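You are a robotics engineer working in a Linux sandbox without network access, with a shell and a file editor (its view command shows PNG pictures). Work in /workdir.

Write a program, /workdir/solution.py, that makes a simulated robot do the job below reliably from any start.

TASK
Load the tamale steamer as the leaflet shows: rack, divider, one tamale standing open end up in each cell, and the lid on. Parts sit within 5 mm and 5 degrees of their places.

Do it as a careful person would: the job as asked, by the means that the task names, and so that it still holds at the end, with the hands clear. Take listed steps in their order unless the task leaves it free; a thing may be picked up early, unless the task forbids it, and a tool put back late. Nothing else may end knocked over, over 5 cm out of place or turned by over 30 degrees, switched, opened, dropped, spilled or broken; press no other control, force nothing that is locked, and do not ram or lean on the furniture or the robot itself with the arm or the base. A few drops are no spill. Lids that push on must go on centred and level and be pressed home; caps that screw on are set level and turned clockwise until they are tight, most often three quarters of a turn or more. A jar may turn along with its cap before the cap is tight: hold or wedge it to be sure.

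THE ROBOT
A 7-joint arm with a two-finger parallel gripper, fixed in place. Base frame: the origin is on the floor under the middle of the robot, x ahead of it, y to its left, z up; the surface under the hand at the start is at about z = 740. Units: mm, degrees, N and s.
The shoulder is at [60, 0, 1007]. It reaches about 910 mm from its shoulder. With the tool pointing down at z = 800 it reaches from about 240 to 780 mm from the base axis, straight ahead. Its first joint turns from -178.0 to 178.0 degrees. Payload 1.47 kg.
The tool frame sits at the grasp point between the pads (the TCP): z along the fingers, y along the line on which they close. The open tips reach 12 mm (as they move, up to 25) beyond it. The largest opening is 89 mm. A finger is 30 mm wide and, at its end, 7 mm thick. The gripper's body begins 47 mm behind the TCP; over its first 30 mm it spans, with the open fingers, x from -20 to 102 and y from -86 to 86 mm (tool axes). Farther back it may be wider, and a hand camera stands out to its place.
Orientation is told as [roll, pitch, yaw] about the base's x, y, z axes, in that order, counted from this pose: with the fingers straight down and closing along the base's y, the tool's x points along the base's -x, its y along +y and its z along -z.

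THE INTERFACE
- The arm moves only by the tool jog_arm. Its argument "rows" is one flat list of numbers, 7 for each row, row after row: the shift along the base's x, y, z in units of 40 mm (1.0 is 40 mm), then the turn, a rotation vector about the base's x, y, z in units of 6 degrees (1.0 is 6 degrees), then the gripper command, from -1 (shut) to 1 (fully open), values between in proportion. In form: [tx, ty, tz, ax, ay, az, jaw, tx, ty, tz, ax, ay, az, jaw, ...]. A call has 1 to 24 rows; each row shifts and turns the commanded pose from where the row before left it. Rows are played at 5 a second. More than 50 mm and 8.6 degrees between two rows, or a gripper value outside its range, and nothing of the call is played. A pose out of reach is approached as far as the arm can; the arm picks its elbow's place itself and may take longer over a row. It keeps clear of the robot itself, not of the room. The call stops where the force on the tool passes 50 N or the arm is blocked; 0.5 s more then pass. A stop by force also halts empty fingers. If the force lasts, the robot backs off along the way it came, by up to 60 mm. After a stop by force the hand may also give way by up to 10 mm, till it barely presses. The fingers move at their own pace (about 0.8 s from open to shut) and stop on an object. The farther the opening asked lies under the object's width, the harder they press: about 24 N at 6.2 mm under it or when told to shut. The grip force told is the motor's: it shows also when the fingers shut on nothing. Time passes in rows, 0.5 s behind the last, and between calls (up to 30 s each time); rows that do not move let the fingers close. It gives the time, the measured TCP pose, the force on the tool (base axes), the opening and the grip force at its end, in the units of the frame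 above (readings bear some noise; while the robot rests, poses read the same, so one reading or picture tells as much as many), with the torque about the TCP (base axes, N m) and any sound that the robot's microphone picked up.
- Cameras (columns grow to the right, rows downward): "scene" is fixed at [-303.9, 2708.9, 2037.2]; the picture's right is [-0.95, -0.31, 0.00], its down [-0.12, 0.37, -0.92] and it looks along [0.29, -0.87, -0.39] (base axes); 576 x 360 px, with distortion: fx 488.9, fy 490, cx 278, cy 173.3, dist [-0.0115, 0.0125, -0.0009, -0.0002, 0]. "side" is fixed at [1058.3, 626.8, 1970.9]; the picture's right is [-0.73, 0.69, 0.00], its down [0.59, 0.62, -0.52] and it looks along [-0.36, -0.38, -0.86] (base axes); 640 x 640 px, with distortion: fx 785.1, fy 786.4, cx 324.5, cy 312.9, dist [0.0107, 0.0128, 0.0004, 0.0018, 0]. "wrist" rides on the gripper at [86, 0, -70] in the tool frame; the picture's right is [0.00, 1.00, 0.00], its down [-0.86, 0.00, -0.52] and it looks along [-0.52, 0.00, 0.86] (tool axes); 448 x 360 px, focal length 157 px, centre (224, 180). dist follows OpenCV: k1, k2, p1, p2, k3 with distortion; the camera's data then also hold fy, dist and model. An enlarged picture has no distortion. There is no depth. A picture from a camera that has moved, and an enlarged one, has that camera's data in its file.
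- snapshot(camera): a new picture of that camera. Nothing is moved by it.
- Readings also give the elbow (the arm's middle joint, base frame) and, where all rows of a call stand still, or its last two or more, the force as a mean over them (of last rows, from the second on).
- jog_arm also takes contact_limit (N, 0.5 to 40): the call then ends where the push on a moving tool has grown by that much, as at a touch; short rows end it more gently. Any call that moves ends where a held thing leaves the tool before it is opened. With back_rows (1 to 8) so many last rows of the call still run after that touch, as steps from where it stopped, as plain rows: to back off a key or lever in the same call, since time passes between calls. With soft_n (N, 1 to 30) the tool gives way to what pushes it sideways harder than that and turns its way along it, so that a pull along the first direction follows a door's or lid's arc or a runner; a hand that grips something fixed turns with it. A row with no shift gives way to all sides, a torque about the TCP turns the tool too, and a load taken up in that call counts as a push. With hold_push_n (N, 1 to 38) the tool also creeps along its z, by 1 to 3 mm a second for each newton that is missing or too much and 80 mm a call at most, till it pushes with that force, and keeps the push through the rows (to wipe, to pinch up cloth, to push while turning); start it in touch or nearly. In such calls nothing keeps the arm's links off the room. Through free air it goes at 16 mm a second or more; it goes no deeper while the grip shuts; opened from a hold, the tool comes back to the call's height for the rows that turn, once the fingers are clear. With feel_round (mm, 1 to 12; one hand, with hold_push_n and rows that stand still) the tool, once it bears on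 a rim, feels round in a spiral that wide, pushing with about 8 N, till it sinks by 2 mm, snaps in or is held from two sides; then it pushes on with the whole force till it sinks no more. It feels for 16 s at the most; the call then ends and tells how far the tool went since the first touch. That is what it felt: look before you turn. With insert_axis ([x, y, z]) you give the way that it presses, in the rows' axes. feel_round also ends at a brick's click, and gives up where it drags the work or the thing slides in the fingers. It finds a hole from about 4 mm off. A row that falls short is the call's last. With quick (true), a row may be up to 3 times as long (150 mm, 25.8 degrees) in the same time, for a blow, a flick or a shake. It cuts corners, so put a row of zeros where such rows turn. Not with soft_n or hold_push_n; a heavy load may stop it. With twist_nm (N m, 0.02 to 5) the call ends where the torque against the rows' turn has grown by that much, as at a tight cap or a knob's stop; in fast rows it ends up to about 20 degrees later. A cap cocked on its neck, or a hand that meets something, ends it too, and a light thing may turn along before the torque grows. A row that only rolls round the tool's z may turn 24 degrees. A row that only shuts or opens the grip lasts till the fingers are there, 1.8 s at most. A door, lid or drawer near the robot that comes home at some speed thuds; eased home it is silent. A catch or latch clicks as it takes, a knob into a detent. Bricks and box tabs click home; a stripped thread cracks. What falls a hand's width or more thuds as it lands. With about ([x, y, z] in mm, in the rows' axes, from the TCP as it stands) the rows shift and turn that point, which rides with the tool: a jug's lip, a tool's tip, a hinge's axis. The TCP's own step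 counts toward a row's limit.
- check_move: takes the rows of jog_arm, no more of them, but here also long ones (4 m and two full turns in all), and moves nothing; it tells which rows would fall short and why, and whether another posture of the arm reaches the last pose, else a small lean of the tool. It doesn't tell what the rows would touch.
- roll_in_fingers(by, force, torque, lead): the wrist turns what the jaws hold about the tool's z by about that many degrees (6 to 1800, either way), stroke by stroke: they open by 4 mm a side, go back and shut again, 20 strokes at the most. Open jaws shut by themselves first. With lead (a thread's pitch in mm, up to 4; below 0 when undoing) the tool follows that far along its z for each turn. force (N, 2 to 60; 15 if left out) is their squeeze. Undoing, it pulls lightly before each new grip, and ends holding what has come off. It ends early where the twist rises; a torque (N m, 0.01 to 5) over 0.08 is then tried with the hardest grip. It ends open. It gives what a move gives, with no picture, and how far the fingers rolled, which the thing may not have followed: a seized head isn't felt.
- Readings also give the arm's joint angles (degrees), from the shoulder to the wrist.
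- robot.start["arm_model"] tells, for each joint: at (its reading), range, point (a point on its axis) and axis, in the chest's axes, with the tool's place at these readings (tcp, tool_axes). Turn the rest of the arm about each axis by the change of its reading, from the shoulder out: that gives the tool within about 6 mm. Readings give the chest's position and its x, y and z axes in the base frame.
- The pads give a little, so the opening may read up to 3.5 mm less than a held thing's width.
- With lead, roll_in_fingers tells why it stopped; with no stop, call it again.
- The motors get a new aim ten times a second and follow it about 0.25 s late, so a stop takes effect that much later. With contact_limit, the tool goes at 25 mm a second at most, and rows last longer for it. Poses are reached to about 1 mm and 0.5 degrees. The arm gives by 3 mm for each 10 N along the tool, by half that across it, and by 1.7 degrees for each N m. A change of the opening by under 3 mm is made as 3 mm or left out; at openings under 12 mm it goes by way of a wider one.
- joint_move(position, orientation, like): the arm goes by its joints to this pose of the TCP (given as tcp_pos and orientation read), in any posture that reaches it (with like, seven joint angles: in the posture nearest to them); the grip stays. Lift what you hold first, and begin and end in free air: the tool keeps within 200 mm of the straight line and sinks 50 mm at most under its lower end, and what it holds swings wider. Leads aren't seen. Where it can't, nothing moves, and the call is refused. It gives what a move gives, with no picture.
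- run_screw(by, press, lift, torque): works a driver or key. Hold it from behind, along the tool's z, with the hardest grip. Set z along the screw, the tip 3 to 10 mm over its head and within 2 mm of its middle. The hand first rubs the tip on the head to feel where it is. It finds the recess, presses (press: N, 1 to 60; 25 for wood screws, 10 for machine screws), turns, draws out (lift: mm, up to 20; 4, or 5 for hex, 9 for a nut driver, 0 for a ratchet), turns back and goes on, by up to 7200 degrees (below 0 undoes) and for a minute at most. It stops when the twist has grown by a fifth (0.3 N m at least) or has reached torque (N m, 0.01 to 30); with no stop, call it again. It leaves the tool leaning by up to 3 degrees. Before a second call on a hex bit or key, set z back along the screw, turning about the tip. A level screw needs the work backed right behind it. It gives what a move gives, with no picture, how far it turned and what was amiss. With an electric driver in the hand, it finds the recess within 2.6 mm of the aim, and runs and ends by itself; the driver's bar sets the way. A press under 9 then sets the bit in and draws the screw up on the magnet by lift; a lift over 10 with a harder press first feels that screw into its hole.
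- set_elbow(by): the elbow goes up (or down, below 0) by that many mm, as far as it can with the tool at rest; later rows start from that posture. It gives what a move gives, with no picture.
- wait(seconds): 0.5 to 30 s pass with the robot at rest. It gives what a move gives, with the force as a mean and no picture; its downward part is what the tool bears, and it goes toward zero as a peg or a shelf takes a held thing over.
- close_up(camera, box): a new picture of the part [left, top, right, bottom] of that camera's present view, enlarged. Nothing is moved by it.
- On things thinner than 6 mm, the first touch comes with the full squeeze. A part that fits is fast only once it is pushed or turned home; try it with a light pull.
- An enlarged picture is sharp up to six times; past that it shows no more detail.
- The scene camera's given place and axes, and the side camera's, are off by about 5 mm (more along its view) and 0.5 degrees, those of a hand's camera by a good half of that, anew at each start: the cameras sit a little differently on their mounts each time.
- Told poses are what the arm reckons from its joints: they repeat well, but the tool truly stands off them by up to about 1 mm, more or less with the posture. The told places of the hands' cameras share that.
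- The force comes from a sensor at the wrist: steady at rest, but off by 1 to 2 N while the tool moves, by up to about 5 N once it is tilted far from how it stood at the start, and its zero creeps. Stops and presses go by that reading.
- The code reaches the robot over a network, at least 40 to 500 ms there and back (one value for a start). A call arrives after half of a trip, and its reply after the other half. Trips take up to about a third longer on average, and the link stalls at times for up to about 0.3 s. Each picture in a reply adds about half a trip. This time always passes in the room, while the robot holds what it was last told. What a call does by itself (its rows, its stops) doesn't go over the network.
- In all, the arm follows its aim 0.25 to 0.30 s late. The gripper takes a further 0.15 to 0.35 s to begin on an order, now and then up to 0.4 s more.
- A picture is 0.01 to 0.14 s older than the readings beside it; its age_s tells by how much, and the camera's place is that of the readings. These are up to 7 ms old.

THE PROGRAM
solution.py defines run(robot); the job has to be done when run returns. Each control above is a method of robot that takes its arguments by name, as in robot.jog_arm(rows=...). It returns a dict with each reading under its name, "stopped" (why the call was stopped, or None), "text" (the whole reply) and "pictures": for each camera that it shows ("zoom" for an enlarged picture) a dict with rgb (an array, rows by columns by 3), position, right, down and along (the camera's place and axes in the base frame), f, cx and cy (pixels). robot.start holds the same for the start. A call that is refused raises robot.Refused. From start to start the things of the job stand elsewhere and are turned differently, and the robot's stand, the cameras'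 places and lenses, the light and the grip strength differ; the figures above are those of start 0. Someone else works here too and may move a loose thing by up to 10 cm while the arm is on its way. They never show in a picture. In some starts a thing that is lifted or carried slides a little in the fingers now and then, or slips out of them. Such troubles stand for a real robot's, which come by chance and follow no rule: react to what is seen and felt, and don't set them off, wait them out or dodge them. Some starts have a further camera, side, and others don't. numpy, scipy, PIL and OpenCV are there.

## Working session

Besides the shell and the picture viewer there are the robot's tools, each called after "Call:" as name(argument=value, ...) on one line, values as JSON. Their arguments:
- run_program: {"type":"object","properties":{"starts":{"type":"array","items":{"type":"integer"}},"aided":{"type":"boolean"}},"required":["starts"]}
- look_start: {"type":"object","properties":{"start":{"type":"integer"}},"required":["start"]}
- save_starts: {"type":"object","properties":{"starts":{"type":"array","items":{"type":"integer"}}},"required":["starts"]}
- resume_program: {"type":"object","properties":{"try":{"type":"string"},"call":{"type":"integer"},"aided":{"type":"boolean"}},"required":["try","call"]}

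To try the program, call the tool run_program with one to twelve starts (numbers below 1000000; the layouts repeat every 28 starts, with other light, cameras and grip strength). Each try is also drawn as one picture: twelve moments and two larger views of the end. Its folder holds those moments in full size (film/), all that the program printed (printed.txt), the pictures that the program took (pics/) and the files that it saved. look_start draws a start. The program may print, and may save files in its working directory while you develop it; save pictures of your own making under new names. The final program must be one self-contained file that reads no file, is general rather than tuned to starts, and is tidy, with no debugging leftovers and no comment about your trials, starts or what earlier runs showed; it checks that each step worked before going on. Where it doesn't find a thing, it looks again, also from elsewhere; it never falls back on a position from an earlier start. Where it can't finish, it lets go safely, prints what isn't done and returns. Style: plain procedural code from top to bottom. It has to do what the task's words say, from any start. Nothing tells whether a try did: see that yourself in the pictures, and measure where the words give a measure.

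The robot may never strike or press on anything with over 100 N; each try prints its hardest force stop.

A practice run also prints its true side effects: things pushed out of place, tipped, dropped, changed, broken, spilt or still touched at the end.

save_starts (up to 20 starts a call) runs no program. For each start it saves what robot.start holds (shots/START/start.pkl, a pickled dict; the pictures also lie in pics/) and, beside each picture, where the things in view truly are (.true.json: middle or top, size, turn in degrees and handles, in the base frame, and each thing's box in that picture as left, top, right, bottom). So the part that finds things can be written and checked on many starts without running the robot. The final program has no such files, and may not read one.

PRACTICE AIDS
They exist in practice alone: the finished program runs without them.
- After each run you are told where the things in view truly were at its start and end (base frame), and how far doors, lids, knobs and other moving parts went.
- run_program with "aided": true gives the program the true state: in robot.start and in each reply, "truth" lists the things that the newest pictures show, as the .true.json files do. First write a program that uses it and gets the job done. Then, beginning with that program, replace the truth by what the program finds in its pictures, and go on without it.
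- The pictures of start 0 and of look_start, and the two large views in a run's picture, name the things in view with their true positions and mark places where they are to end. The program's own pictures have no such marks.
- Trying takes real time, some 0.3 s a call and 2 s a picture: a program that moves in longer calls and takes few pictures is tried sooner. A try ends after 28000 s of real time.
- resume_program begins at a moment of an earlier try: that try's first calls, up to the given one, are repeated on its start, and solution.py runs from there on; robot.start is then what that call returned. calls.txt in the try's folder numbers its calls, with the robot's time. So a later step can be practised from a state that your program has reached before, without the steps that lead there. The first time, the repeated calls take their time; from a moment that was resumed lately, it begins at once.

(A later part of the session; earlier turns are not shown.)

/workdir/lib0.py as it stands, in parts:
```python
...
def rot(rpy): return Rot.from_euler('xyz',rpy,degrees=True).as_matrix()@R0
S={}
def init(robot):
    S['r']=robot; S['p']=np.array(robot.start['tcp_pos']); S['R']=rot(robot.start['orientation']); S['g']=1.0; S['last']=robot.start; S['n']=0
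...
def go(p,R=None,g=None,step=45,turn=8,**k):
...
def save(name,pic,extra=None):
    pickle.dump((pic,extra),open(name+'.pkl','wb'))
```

Call:
run_program(starts=[8], aided=true)

```text
start 8: the program ran to its end; ended at 4 s after 5 calls; force stops 0; side effects: none; picture: runs/003_start8/film.png
truly, at the start (base frame, mm): steamer pot middle [585.0, 50.0, 819.0], turned 0.0 degrees; steamer rack middle [531.0, -184.0, 814.0], turned -90.0 degrees; steamer divider middle [772.0, -170.0, 796.0], turned -94.0 degrees; husk tamale middle [474.0, 463.0, 768.0], turned -77.0 degrees; husk tamale middle [492.0, 388.0, 768.0], turned -77.0 degrees; husk tamale middle [510.0, 312.0, 768.0], turned -77.0 degrees; husk tamale middle [528.0, 236.0, 768.0], turned -77.0 degrees; husk tamale middle [627.0, 460.0, 768.0], turned -77.0 degrees; husk tamale middle [645.0, 384.0, 768.0], turned -77.0 degrees; husk tamale middle [663.0, 308.0, 768.0], turned -77.0 degrees; steamer lid middle [540.0, -410.0, 766.0], turned 93.0 degrees
truly, at the end (base frame, mm): steamer pot middle [585.0, 50.0, 819.0], turned 0.0 degrees; steamer rack middle [531.0, -184.0, 814.0], turned -90.0 degrees; steamer divider middle [772.0, -170.0, 796.0], turned -94.0 degrees; husk tamale middle [474.0, 463.0, 768.0], turned -77.0 degrees; husk tamale middle [492.0, 388.0, 768.0], turned -77.0 degrees; husk tamale middle [510.0, 312.0, 768.0], turned -77.0 degrees; husk tamale middle [528.0, 236.0, 768.0], turned -77.0 degrees; husk tamale middle [627.0, 460.0, 768.0], turned -77.0 degrees; husk tamale middle [645.0, 384.0, 768.0], turned -77.0 degrees; husk tamale middle [663.0, 308.0, 768.0], turned -77.0 degrees; steamer lid middle [540.0, -410.0, 766.0], turned 93.0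 degrees; tamale board middle [574.0, 367.0, 746.0], turned -77.0 degrees
2.24 times; it has an f, cx and cy of its own
{'position': array([ 221.8,  498.4, 1455.8]), 'right': array([-0.6382, -0.7699,  0.    ]), 'down': array([-0.5624,  0.4662, -0.6829]), 'along': array([ 0.5257, -0.4358, -0.7305]), 'f': 551.0, 'cx': 530.1, 'cy': 208.5, 'age_s': 0.081, 'rgb': (358, 576, 3)}
go [ 560  280 1100] -> [560.3, 278.3, 1100.9] [0.0, -25.0, 0.2] [-0.9, 0.4, 0.1] 88.8 [-78.3, -59.1, 70.2, 96.9, 58.1, 78.2, 175.0] []
time_s: 3.3
tcp_pos: [560.3, 278.3, 1100.9]
orientation: [0.0, -25.0, 0.2]
wrist_force: [-0.9, 0.4, 0.1]
moment: [-0.05, -0.12, -0.02]
grip_width: 88.8
finger_force: 0.1
joint angles: [-78.3, -59.1, 70.2, 96.9, 58.1, 78.2, 175.0]
elbow: [58.9, 246.9, 1173.1]
joints allow a turn about the tool's z of: [0.0, -360.0]
chest position: [-0.1, 0.0, 1007.0]
chest axes: [[1.0, 0.0, 0.0], [0.0, 1.0, 0.0], [0.0, 0.0, 1.0]]
taken
2.00 times; it has an f, cx and cy of its own
{'position': array([ 451.9,  277.5, 1127.4]), 'right': array([-0.0054,  1.    ,  0.001 ]), 'down': array([0.5571, 0.0022, 0.8305]), 'along': array([ 0.8304,  0.005 , -0.5571]), 'f': 314.1, 'cx': 224.0, 'cy': 240.0, 'age_s': 0.041, 'rgb': (360, 448, 3)}
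{'position': array([ 451.9,  277.5, 1127.5]), 'right': array([-0.0055,  1.    ,  0.001 ]), 'down': array([0.5571, 0.0023, 0.8305]), 'along': array([ 0.8304,  0.005 , -0.5571]), 'f': 157.0, 'cx': 224.0, 'cy': 180.0, 'age_s': 0.028, 'rgb': (360, 448, 3)}
```

```bash
cd /workdir; ls -R runs/003_start8; cat runs/003_start8/calls.txt; python3 -c "
from PIL import Image
import glob
fs=sorted(glob.glob('runs/003_start8/pics/*zoom*.png'));print(fs)
a=Image.open(fs[0]).resize((1440,895),Image.LANCZOS);a.save('viz/a.png')
a=Image.open(fs[1]).rotate(180).resize((1344,1080),Image.LANCZOS);a.save('viz/b.png')
"
```

```text
runs/003_start8:
calls.txt
film
film.png
pics
printed.txt
solution.py

runs/003_start8/film:
00_0s.png
01_0s.png
02_0s.png
03_0s.png
04_0s.png
05_0s.png
06_4s.png
07_4s.png
08_4s.png
09_4s.png
10_4s.png
11_4s.png

runs/003_start8/pics:
000_scene.json
000_scene.png
000_wrist.json
000_wrist.png
001_zoom.json
001_zoom.png
003_wrist.json
003_wrist.png
004_zoom.json
004_zoom.png
005_zoom.json
005_zoom.png
1 0.0 s close_up
2 3.3 s jog_arm
3 3.4 s snapshot
4 3.5 s close_up
5 3.6 s close_up
['runs/003_start8/pics/001_zoom.png', 'runs/003_start8/pics/004_zoom.png', 'runs/003_start8/pics/005_zoom.png']
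```

View /workdir/viz/a.png

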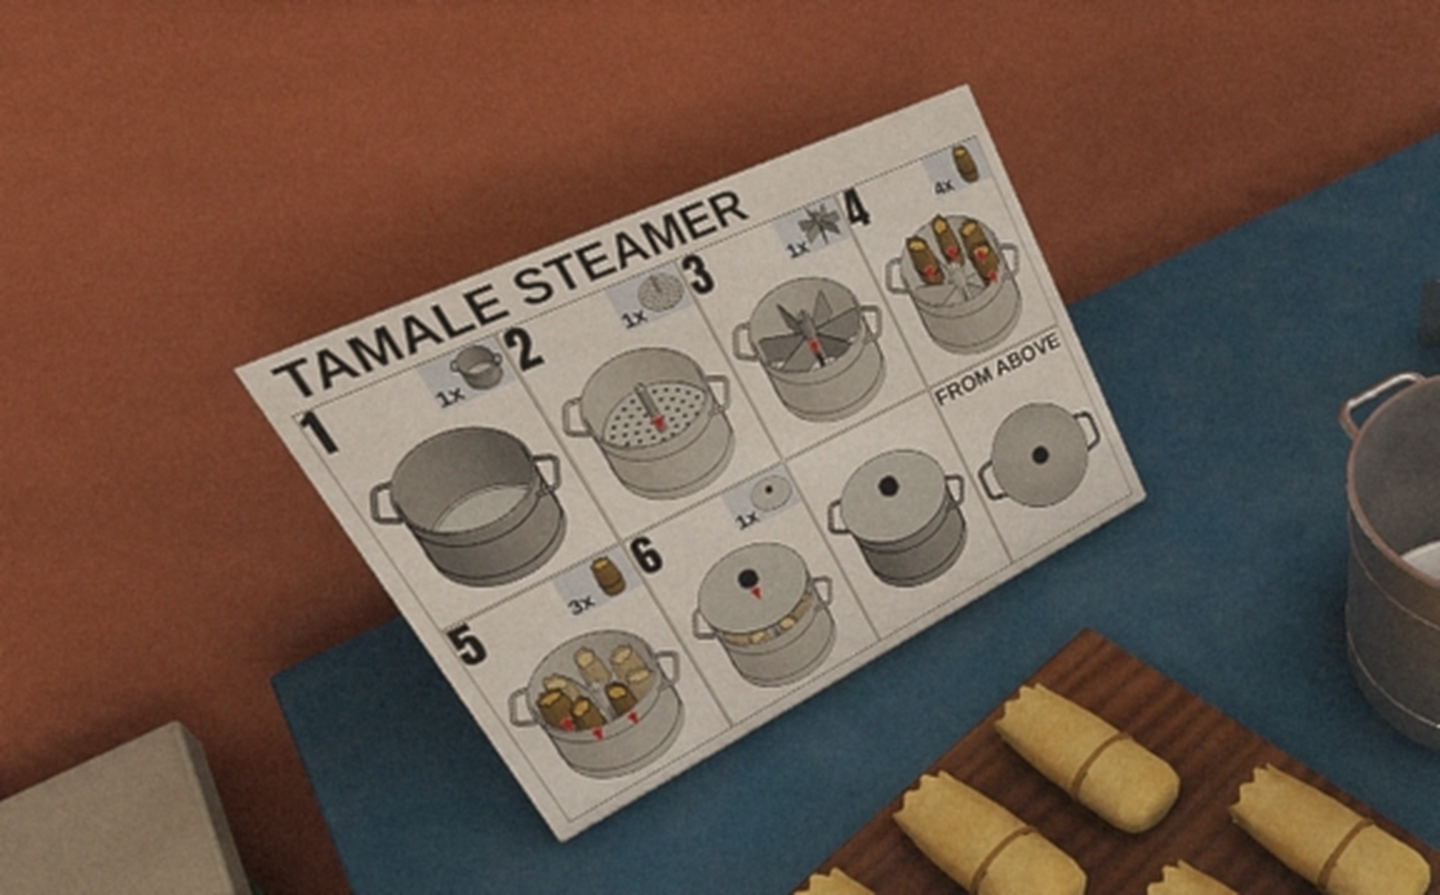

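View /workdir/runs/003_start8/film.png

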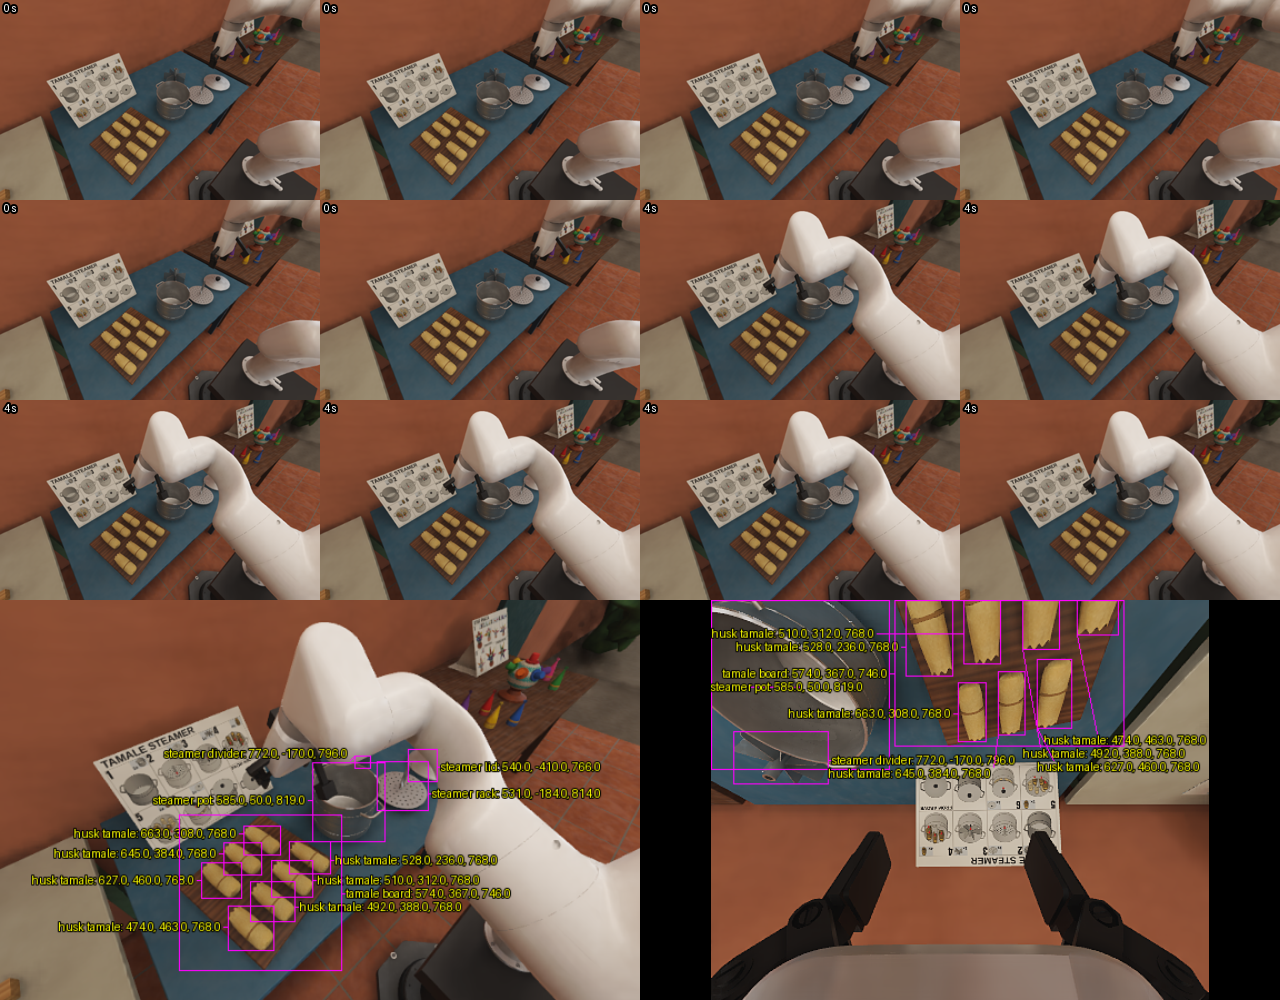

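```bash
cd /workdir; cat >> lib0.py <<'E'
def proj(pic,P):
    d=np.array(P,float)-pic['position']; z=d@pic['along']
    return np.array([pic['cx']+pic['f']*(d@pic['right'])/z, pic['cy']+pic['f']*(d@pic['down'])/z]).T
def zoom_at(P,half):
    r=S['r']
    p=S['p']+S['R']@np.array([86,0,-70.])
    pic=dict(position=p,right=S['R']@[0,1,0],down=S['R']@[-.856,0,-.517],along=S['R']@[-.517,0,.856],f=157,cx=224,cy=180)
    u,v=proj(pic,P)
    hx=half*448/360
    u=np.clip(u,hx,448-hx); v=np.clip(v,half,360-half)
    return r.close_up(camera='wrist',box=[int(u-hx),int(v-half),int(u+hx),int(v+half)])
def T(name,r=None):
    return [t for t in (r or S['r'].start)['truth'] if name in t['name']]
E
cat > solution.py <<'E'
exec(open('/workdir/lib0.py').read())
def run(robot):
    init(robot)
    print(robot.start['truth'])
    go([660,280,1100],rot([0,-5,0]))
    r=robot.snapshot(camera='wrist')
    for u in range(130,330,45):
        for v in (150,195,240):
            r=robot.close_up(camera='wrist',box=[u,v,u+74,v+60])
    for P,look in (([772,-170,800],[700,-170,960]),([531,-184,800],[450,-184,980]),([585,50,820],[590,50,1020]),([540,-410,770],[480,-410,900]),([510,312,770],[500,312,880])):
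        go([S['p'][0],S['p'][1],1050],rot([0,0,0]))
        go([look[0],look[1],1050],rot([0,0,0]))
        go(look,rot([0,0,0]))
        r=robot.snapshot(camera='wrist')
        zoom_at(P,75)
    go([630,384,900],rot([0,0,0]))
    go([670,384,900],rot([0,30,0]))
    r=robot.snapshot(camera='wrist')
    zoom_at([550,330,770],50)
E
```

```text
(no output)
```

Call:
run_program(starts=[8], aided=true)

```text
start 8: the program ran to its end; ended at 35 s after 46 calls; force stops 0; side effects: none; picture: runs/004_start8/film.png
truly, at the start (base frame, mm): steamer pot middle [585.0, 50.0, 819.0], turned 0.0 degrees; steamer rack middle [531.0, -184.0, 814.0], turned -90.0 degrees; steamer divider middle [772.0, -170.0, 796.0], turned -94.0 degrees; husk tamale middle [474.0, 463.0, 768.0], turned -77.0 degrees; husk tamale middle [492.0, 388.0, 768.0], turned -77.0 degrees; husk tamale middle [510.0, 312.0, 768.0], turned -77.0 degrees; husk tamale middle [528.0, 236.0, 768.0], turned -77.0 degrees; husk tamale middle [627.0, 460.0, 768.0], turned -77.0 degrees; husk tamale middle [645.0, 384.0, 768.0], turned -77.0 degrees; husk tamale middle [663.0, 308.0, 768.0], turned -77.0 degrees; steamer lid middle [540.0, -410.0, 766.0], turned 93.0 degrees
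truly, at the end (base frame, mm): steamer pot middle [585.0, 50.0, 819.0], turned 0.0 degrees; steamer rack middle [531.0, -184.0, 814.0], turned -90.0 degrees; steamer divider middle [772.0, -170.0, 796.0], turned -94.0 degrees; husk tamale middle [474.0, 463.0, 768.0], turned -77.0 degrees; husk tamale middle [492.0, 388.0, 768.0], turned -77.0 degrees; husk tamale middle [510.0, 312.0, 768.0], turned -77.0 degrees; husk tamale middle [528.0, 236.0, 768.0], turned -77.0 degrees; husk tamale middle [627.0, 460.0, 768.0], turned -77.0 degrees; husk tamale middle [645.0, 384.0, 768.0], turned -77.0 degrees; husk tamale middle [663.0, 308.0, 768.0], turned -77.0 degrees; steamer lid middle [540.0, -410.0, 766.0], turned 93.0 degrees; tamale board middle [574.0, 367.0, 746.0], turned -77.0 degrees; steamer leaflet middle [927.0, 360.0, 873.0], turned -88.0 degrees
: 93.0, 'tilt': 0, 'foot_top_z': [740.0, 793.0]}]
go [ 660  280 1100] -> [633.1, 228.9, 1099.2] [0.0, -4.1, 0.2] [-0.1, 0.1, 0.2] 88.8 [-127.1, -67.5, 62.7, 51.3, 88.0, 120.7, 175.4] []
go [ 633.  229. 1050.] -> [632.1, 228.7, 1051.1] [0.1, -0.2, -0.3] [0.1, 0.1, 0.6] 88.8 [-125.3, -71.5, 65.2, 56.4, 87.2, 120.2, 173.8] []
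go [ 700 -170 1050] -> [696.4, -151.1, 1048.6] [-0.2, -0.2, 0.2] [0.1, 0.3, 0.0] 88.8 [-175.7, -61.3, 95.7, 30.1, 70.0, 111.6, 151.5] []
go [ 700 -170  960] -> [699.9, -170.5, 961.1] [0.0, -0.2, -0.1] [-0.1, 0.3, 0.0] 88.8 [-163.5, -67.2, 93.4, 53.9, 69.6, 100.4, 141.5] []
go [ 700. -170. 1050.] -> [698.5, -169.7, 1028.2] [-0.1, -0.2, -0.1] [0.0, 0.3, 0.1] 88.8 [-174.5, -62.8, 95.3, 34.9, 69.6, 108.9, 148.6] []
go [ 450 -184 1050] -> [450.0, -184.3, 1050.0] [0.0, -0.2, 0.1] [0.2, 0.1, 0.0] 88.8 [-127.7, -60.5, 62.1, 108.8, 52.4, 103.1, 111.6] []
go [ 450 -184  980] -> [449.5, -183.8, 979.6] [0.2, 0.2, 0.0] [-0.1, 0.4, 0.4] 88.8 [-125.9, -65.6, 67.6, 117.8, 57.8, 96.8, 109.5] []
go [ 450. -184. 1050.] -> [449.6, -184.5, 1050.3] [0.0, 0.1, 0.0] [-0.2, 0.0, -0.1] 88.8 [-128.0, -60.7, 62.1, 108.5, 52.4, 103.4, 111.6] []
go [ 590   50 1050] -> [591.0, 50.8, 1050.1] [-0.2, 0.2, -0.1] [0.1, 0.2, -0.1] 88.8 [-119.7, -65.9, 69.1, 84.3, 66.1, 111.4, 146.9] []
go [ 590   50 1020] -> [589.8, 48.7, 1020.6] [0.1, 0.0, -0.1] [0.1, 0.2, 0.1] 88.8 [-117.6, -68.3, 70.5, 89.6, 67.3, 108.4, 145.4] []
go [ 590.   49. 1050.] -> [589.9, 50.2, 1049.0] [0.0, 0.1, 0.0] [-0.3, 0.1, -0.3] 88.8 [-119.2, -65.4, 69.6, 85.0, 65.5, 110.6, 146.8] []
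go [ 480 -410 1050] -> [483.5, -397.1, 1050.9] [0.2, -0.1, 0.2] [0.0, 0.2, 0.4] 88.8 [-175.9, -51.2, 91.2, 71.8, 52.6, 100.5, 109.0] []
go [ 480 -410  900] -> [479.5, -409.5, 899.9] [-0.3, -0.2, 0.2] [-0.1, 0.4, 0.0] 88.8 [-171.0, -60.5, 97.1, 90.2, 60.5, 83.3, 102.1] []
go [ 480. -410. 1050.] -> [479.8, -408.4, 1018.1] [-0.4, -0.2, 0.1] [-0.1, 0.2, 0.0] 88.8 [-174.9, -53.2, 92.1, 76.8, 53.6, 95.8, 106.9] []
go [ 500  312 1050] -> [501.0, 312.1, 1050.0] [0.1, 0.1, -0.1] [-0.1, -0.3, 0.3] 88.8 [-94.5, -72.7, 62.9, 82.1, 74.5, 118.2, 175.3] []
go [500 312 880] -> [500.1, 311.8, 879.5] [0.0, 0.0, 0.0] [0.2, -0.1, -0.2] 88.8 [-85.7, -88.6, 73.9, 102.0, 85.2, 105.4, 171.4] []
go [630 384 900] -> [539.8, 333.1, 886.0] [-0.1, 0.0, 0.0] [0.2, 0.5, 0.1] 88.8 [-94.5, -89.0, 72.4, 89.7, 88.9, 107.5, 175.5] []
go [670 384 900] -> [540.0, 334.3, 885.8] [0.3, 0.4, 0.6] [0.0, 0.5, 0.1] 88.8 [-94.8, -88.6, 72.7, 89.3, 89.0, 107.7, 175.0] []
```

```bash
cd /workdir; cat > viz/m.py <<'E'
import sys, numpy as np, cv2
from PIL import Image
# usage: m.py out ncols scale files...
out,n,sc=sys.argv[1],int(sys.argv[2]),float(sys.argv[3]); ims=[]
for f in sys.argv[4:]:
    a=Image.open(f).convert('RGB'); W,H=int(448*sc),int(360*sc)
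    s=min(W/a.width,H/a.height); a=np.array(a.resize((int(a.width*s),int(a.height*s)),Image.LANCZOS))
    b=np.zeros((H,W,3),np.uint8); b[:a.shape[0],:a.shape[1]]=a
    cv2.putText(b,f.split('/')[-1][:-4],(4,16),0,.5,(255,255,0),1); ims.append(b)
while len(ims)%n: ims.append(ims[0]*0)
Image.fromarray(np.vstack([np.hstack(ims[i:i+n]) for i in range(0,len(ims),n)])).save(out)
E
ls runs/004_start8/pics/*.png; python3 viz/m.py viz/a.png 4 1 $(ls runs/004_start8/pics/*.png | sed -n 3,18p); python3 viz/m.py viz/b.png 4 1 $(ls runs/004_start8/pics/*.png | sed -n '19,$p')
```

```text
runs/004_start8/pics/000_scene.png
runs/004_start8/pics/000_wrist.png
runs/004_start8/pics/002_wrist.png
runs/004_start8/pics/003_zoom.png
runs/004_start8/pics/004_zoom.png
runs/004_start8/pics/005_zoom.png
runs/004_start8/pics/006_zoom.png
runs/004_start8/pics/007_zoom.png
runs/004_start8/pics/008_zoom.png
runs/004_start8/pics/009_zoom.png
runs/004_start8/pics/010_zoom.png
runs/004_start8/pics/011_zoom.png
runs/004_start8/pics/012_zoom.png
runs/004_start8/pics/013_zoom.png
runs/004_start8/pics/014_zoom.png
runs/004_start8/pics/015_zoom.png
runs/004_start8/pics/016_zoom.png
runs/004_start8/pics/017_zoom.png
runs/004_start8/pics/023_wrist.png
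runs/004_start8/pics/024_zoom.png
runs/004_start8/pics/028_wrist.png
runs/004_start8/pics/029_zoom.png
runs/004_start8/pics/034_wrist.png
runs/004_start8/pics/035_zoom.png
runs/004_start8/pics/040_wrist.png
runs/004_start8/pics/041_zoom.png
runs/004_start8/pics/046_wrist.png
runs/004_start8/pics/047_zoom.png
runs/004_start8/pics/050_wrist.png
runs/004_start8/pics/051_zoom.png
```

View /workdir/viz/a.png

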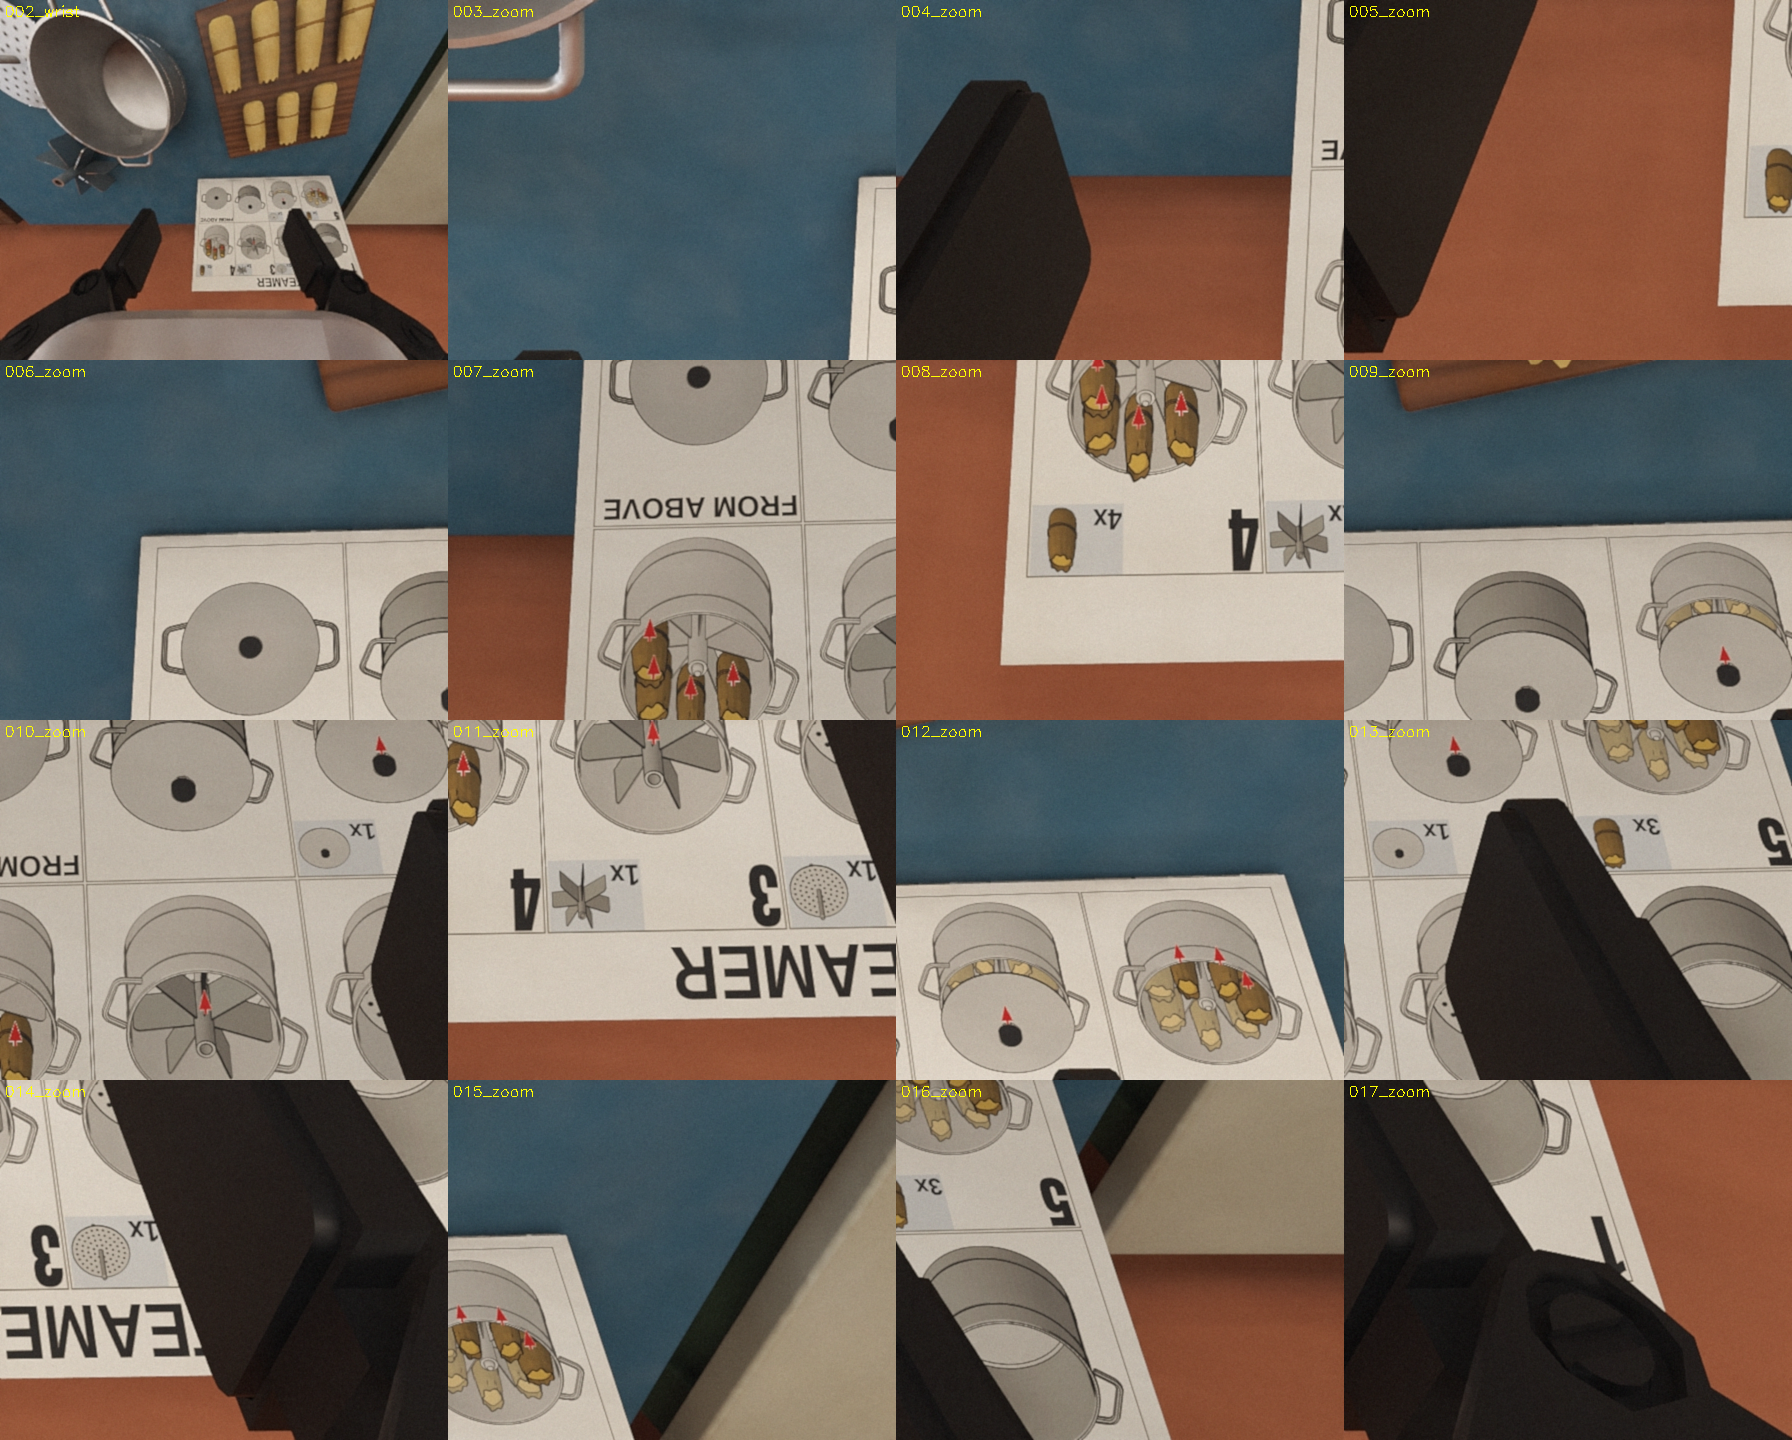

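View /workdir/viz/b.png

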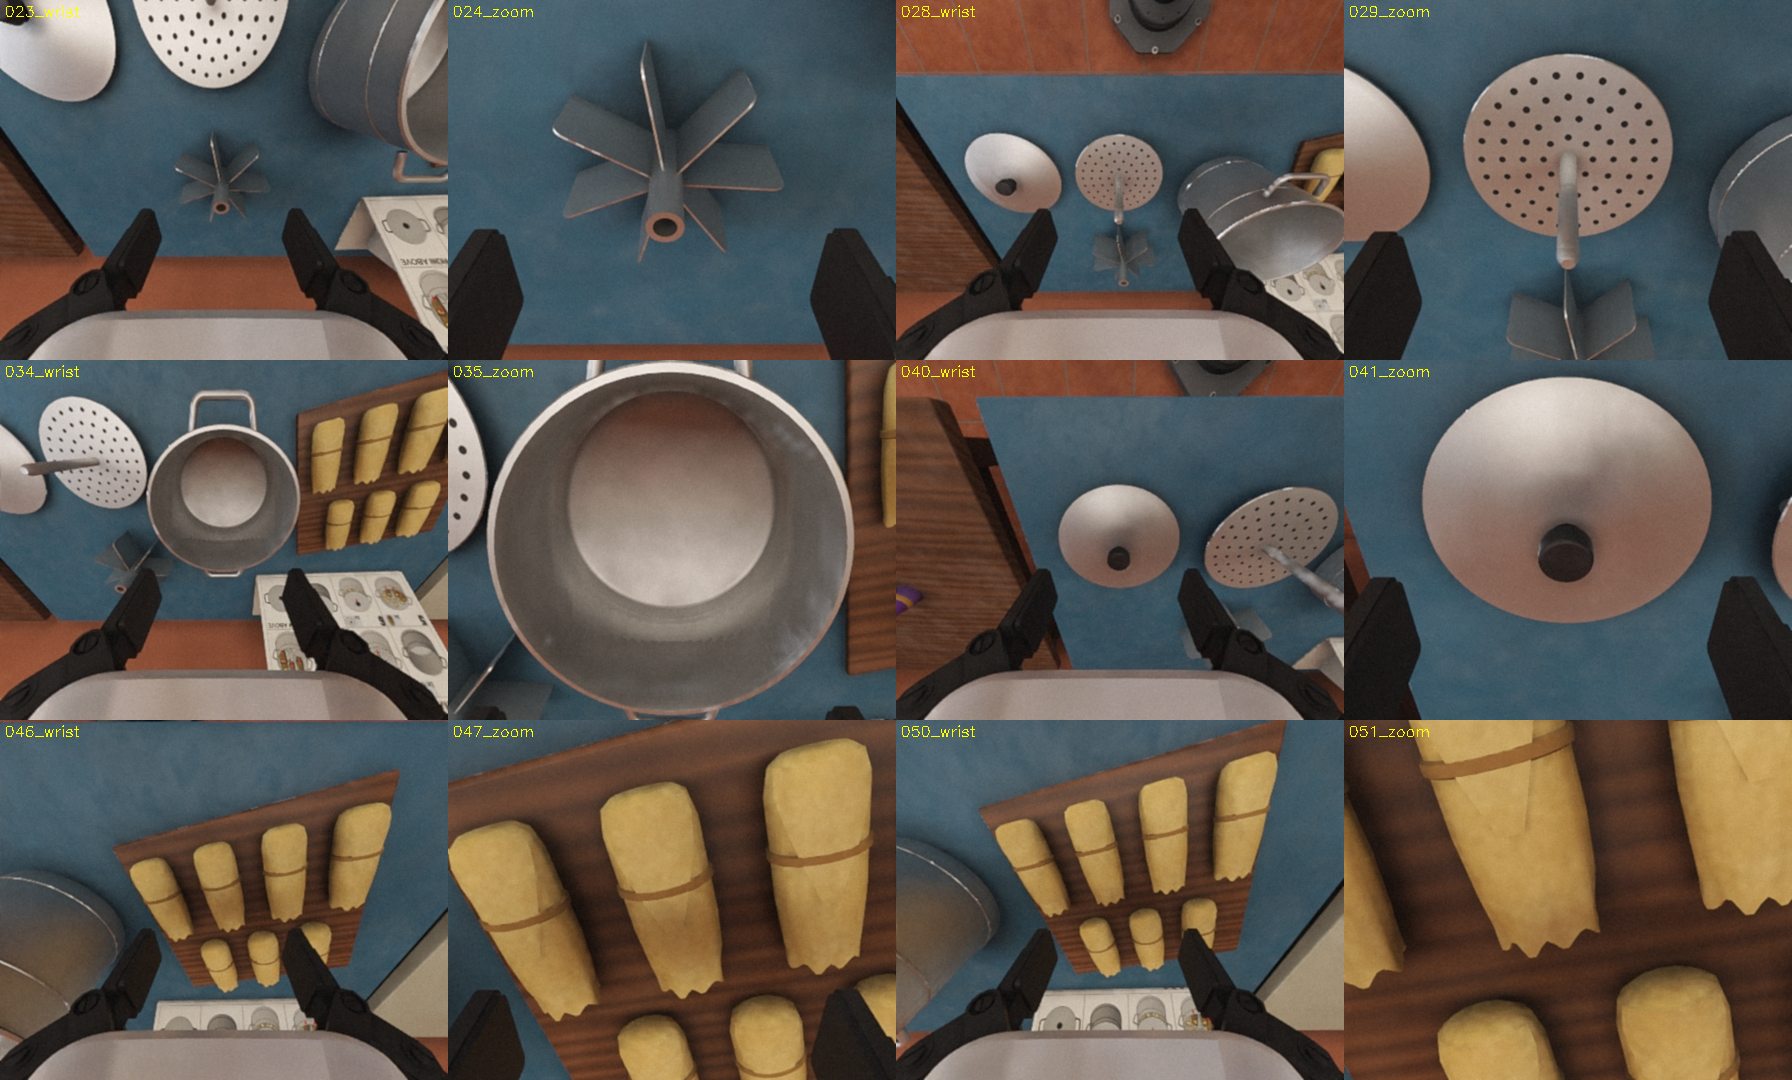

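```bash
cd /workdir; cat > kin.py <<'E'
import numpy as np, pickle
from scipy.spatial.transform import Rotation as Rot
R0=np.diag([-1.,1.,-1.])
def rot(rpy): return Rot.from_euler('xyz',rpy,degrees=True).as_matrix()@R0
def rpy(R): return Rot.from_matrix(R@R0).as_euler('xyz',degrees=True)
def axrot(a,t):
    K=np.array([[0,-a[2],a[1]],[a[2],0,-a[0]],[-a[1],a[0],0]]); return np.eye(3)+np.sin(t)*K+(1-np.cos(t))*K@K
def mk(start):
    m=start['arm_model']
    ax=np.array(m['axis']); ax/=np.linalg.norm(ax,axis=1)[:,None]
    return dict(at=np.array(m['at']),pt=np.array(m['point'])+start['chest position'],ax=ax,tcp=np.array(m['tcp'])+start['chest position'],R=np.array(m['tool_axes']).T,rng=np.array(m['range']))
def fk(M,q):
    R=np.eye(3); t=np.zeros(3); P=[];A=[]
    for i in range(7):
        P.append(R@M['pt'][i]+t); A.append(R@M['ax'][i])
        Q=axrot(M['ax'][i],np.radians(q[i]-M['at'][i]))
        t=R@(M['pt'][i]-Q@M['pt'][i])+t; R=R@Q
    return R@M['tcp']+t,R@M['R'],np.array(P),np.array(A)
def ik(M,p,R,q0,pref=None,it=150):
    q=np.array(q0,float)
    for k in range(it):
        t,Q,P,A=fk(M,q)
        e=np.r_[(p-t)/300,Rot.from_matrix(R@Q.T).as_rotvec()]
        J=np.vstack([np.cross(A,t-P).T/300,A.T])
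        Ji=J.T@np.linalg.inv(J@J.T+1e-3*np.eye(6))
        dq=Ji@e
        if pref is not None and k<it-30: dq+=(np.eye(7)-Ji@J)@(np.radians(pref-q)*np.array([0,0,1,0,.3,0,0]))*.3
        s=np.abs(dq).max()
        if s>.3: dq*=.3/s
        q=np.clip(q+np.degrees(dq),M['rng'][:,0],M['rng'][:,1])
        if s<1e-4: break
    t,Q,P,A=fk(M,q)
    return q,np.linalg.norm(p-t),np.degrees(Rot.from_matrix(R@Q.T).magnitude())
if __name__=='__main__':
    np.set_printoptions(precision=1,suppress=True,linewidth=150)
    M=mk(pickle.load(open('shots/8/start.pkl','rb')))
    print(fk(M,[-85.7, -88.6, 73.9, 102.0, 85.2, 105.4, 171.4])[0], fk(M,[-78.3, -59.1, 70.2, 96.9, 58.1, 78.2, 175.0])[0], rpy(fk(M,[-78.3, -59.1, 70.2, 96.9, 58.1, 78.2, 175.0])[1]))
    print(fk(M,np.zeros(7)))
    for z in (770,840,900,1000,1050,1100,1150):
        out=[]
        for pitch in (30,15,0,-15,-30,-45,-60,-90):
            ok=[]
            q=np.array([0,0,0,100,0,70,0.])
            for x in list(range(500,150,-20)):
                q,e,a=ik(M,np.array([x,0,z]),Rot.from_euler('y',pitch,degrees=True).as_matrix()@rot([0,0,180]),q)
                if e<1 and a<.5: ok.append(x)
            q=np.array([0,0,0,100,0,70,0.])
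            for x in list(range(500,1000,10)):
                q,e,a=ik(M,np.array([x,0,z]),Rot.from_euler('y',pitch,degrees=True).as_matrix()@rot([0,0,180]),q)
                if e<1 and a<.5: ok.append(x)
            out.append((pitch,min(ok) if ok else None,max(ok) if ok else None))
        print(z,out)
E
python3 kin.py
```

```text
[499.9 311.9 879.4] [ 560.1  278.5 1101. ] [ -0.1 -25.    0.3]
(array([ -41. ,    0. , 1889.4]), array([[-1.,  0.,  0.],
       [-0., -1.,  0.],
       [ 0.,  0.,  1.]]), array([[  59.9,    0. , 1007. ],
       [  59.9,    0. , 1007. ],
       [  59.9,    0.1, 1300. ],
       [ 112.4,    0. , 1300.1],
       [  34.9,    0. , 1642.6],
       [  34.9,    0. , 1642.6],
       [ -41.1,    0. , 1739.6]]), array([[ 0.,  0.,  1.],
       [-0.,  1.,  0.],
       [ 0., -0.,  1.],
       [-0.,  1., -0.],
       [-0.,  0.,  1.],
       [-0.,  1., -0.],
       [ 0.,  0.,  1.]]))
770 [(30, 160, 650), (15, 220, 710), (0, 280, 780), (-15, 340, 840), (-30, 380, 890), (-45, 360, 920), (-60, 160, 930), (-90, 160, 880)]
840 [(30, 160, 640), (15, 180, 710), (0, 260, 780), (-15, 340, 840), (-30, 400, 890), (-45, 420, 930), (-60, 160, 950), (-90, 160, 940)]
900 [(30, 160, 630), (15, 160, 700), (0, 160, 770), (-15, 280, 830), (-30, 380, 890), (-45, 440, 930), (-60, 160, 950), (-90, 160, 950)]
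1000 [(30, 160, 600), (15, 160, 660), (0, 160, 740), (-15, 160, 810), (-30, 220, 870), (-45, 160, 920), (-60, 160, 950), (-90, 500, 950)]
1050 [(30, 160, 580), (15, 160, 640), (0, 160, 710), (-15, 160, 790), (-30, 160, 860), (-45, 160, 910), (-60, 160, 950), (-90, 160, 950)]
1100 [(30, 160, 550), (15, 160, 610), (0, 160, 690), (-15, 160, 760), (-30, 160, 840), (-45, 200, 900), (-60, 160, 940), (-90, 160, 950)]
1150 [(30, 160, 510), (15, 160, 580), (0, 160, 650), (-15, 160, 730), (-30, 160, 810), (-45, 160, 880), (-60, 160, 920), (-90, 160, 950)]
```

```bash
cd /workdir; cat >> lib0.py <<'E'
exec(open('/workdir/kin.py').read().split("if __name__")[0])
def Ry(a): return Rot.from_euler('y',a,degrees=True).as_matrix()
def Rz(a): return Rot.from_euler('z',a,degrees=True).as_matrix()
def Rx(a): return Rot.from_euler('x',a,degrees=True).as_matrix()
def jm(p,R):
    M=mk(S['r'].start); p=np.array(p,float)
    az=np.degrees(np.arctan2(p[1],p[0]-60)); best=None
    for j7 in (0,-120,120):
        q,e,a=ik(M,p,R,[az,0,0,100,0,70,j7],pref=np.zeros(7))
        c=e+a+abs(q[2])*.01+abs(q[6])*.001
        if best is None or c<best[0]: best=(c,q)
    q=best[1]
    r=S['r'].joint_move(position=[float(x) for x in p],orientation=[float(x) for x in rpy(R)],like=[float(x) for x in q])
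    S['p']=np.array(r['tcp_pos']); S['R']=rot(r['orientation']); S['last']=r
    print('jm',np.round(p),np.round(q),round(best[0],1),'->',r['tcp_pos'],r['orientation'],r['joint angles'],r['stopped'],r['time_s'])
    return r
E
cat > solution.py <<'E'
exec(open('/workdir/lib0.py').read())
def run(robot):
    init(robot)
    D=rot([0,0,180])
    jm([500,0,1100],D)
    r=robot.snapshot(camera='wrist')
    go([600,300,1100],Ry(-20)@D)
    go([780,330,1010],Ry(-80)@D)
    r=robot.snapshot(camera='wrist')
    for y in (190,300,420,530):
        zoom_at([950,y,910],30)
    for y in (420,530):
        zoom_at([880,y,800],30)
    # side views
    go([600,0,1100],Ry(-60)@D)
    go([560,-380,1050],Ry(-20)@D)
    go([650,-400,900],Rz(-60)@D)
    r=robot.snapshot(camera='wrist')
E
```

```text
(no output)
```

Call:
run_program(starts=[8], aided=true)

```text
start 8: the program ran to its end; ended at 17 s after 15 calls; force stops 0; side effects: none; picture: runs/005_start8/film.png
truly, at the start (base frame, mm): steamer pot middle [585.0, 50.0, 819.0], turned 0.0 degrees; steamer rack middle [531.0, -184.0, 814.0], turned -90.0 degrees; steamer divider middle [772.0, -170.0, 796.0], turned -94.0 degrees; husk tamale middle [474.0, 463.0, 768.0], turned -77.0 degrees; husk tamale middle [492.0, 388.0, 768.0], turned -77.0 degrees; husk tamale middle [510.0, 312.0, 768.0], turned -77.0 degrees; husk tamale middle [528.0, 236.0, 768.0], turned -77.0 degrees; husk tamale middle [627.0, 460.0, 768.0], turned -77.0 degrees; husk tamale middle [645.0, 384.0, 768.0], turned -77.0 degrees; husk tamale middle [663.0, 308.0, 768.0], turned -77.0 degrees; steamer lid middle [540.0, -410.0, 766.0], turned 93.0 degrees
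truly, at the end (base frame, mm): steamer pot middle [585.0, 50.0, 819.0], turned 0.0 degrees; steamer rack middle [531.0, -184.0, 814.0], turned -90.0 degrees; steamer divider middle [772.0, -170.0, 796.0], turned -94.0 degrees; husk tamale middle [474.0, 463.0, 768.0], turned -77.0 degrees; husk tamale middle [492.0, 388.0, 768.0], turned -77.0 degrees; husk tamale middle [510.0, 312.0, 768.0], turned -77.0 degrees; husk tamale middle [528.0, 236.0, 768.0], turned -77.0 degrees; husk tamale middle [627.0, 460.0, 768.0], turned -77.0 degrees; husk tamale middle [645.0, 384.0, 768.0], turned -77.0 degrees; husk tamale middle [663.0, 308.0, 768.0], turned -77.0 degrees; steamer lid middle [540.0, -410.0, 766.0], turned 93.0 degrees
jm [ 500.    0. 1100.] [ -0.  -7.  -0. 103.  -0.  84.  -0.] 0.0 -> [499.6, 0.2, 1100.1] [0.0, -0.1, -180.0] [-4.9, -7.2, 4.5, 103.0, 0.6, 84.3, -0.5] None 3.9
go [ 600  300 1100] -> [600.2, 301.3, 1100.0] [-0.1, 20.1, -179.8] [-0.5, 0.5, 0.1] 88.8 [18.9, 14.9, 16.7, 82.9, -16.6, 66.7, 38.7] []
go [ 780  330 1010] -> [780.0, 328.9, 1012.5] [-1.7, 80.1, 178.0] [-1.6, 1.3, 0.6] 88.8 [37.3, 38.3, -11.6, 81.5, -116.7, 29.8, 133.6] []
go [ 600    0 1100] -> [600.1, 0.7, 1097.0] [0.8, 60.0, -179.1] [-1.6, 1.1, -0.5] 88.8 [19.6, -15.5, -28.3, 135.5, -70.8, -3.2, 60.1] []
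go [ 560 -380 1050] -> [559.4, -380.9, 1050.4] [-0.2, 20.0, 179.8] [-0.3, 0.3, 0.3] 88.8 [84.5, -42.5, -100.2, 84.5, -35.5, 68.1, -17.9] []
go [ 650 -400  900] -> [648.0, -399.2, 899.9] [-0.1, 0.4, 119.9] [-0.1, -0.6, -0.8] 88.8 [137.9, -71.7, -129.8, 20.7, -47.2, 94.1, 33.8] []
```

```bash
cd /workdir; ls runs/005_start8/pics/*.png; python3 viz/m.py viz/a.png 3 1.4 $(ls runs/005_start8/pics/*.png | sed -n 3,18p)
```

```text
runs/005_start8/pics/000_scene.png
runs/005_start8/pics/000_wrist.png
runs/005_start8/pics/002_wrist.png
runs/005_start8/pics/006_wrist.png
runs/005_start8/pics/007_zoom.png
runs/005_start8/pics/008_zoom.png
runs/005_start8/pics/009_zoom.png
runs/005_start8/pics/010_zoom.png
runs/005_start8/pics/011_zoom.png
runs/005_start8/pics/012_zoom.png
runs/005_start8/pics/018_wrist.png
```

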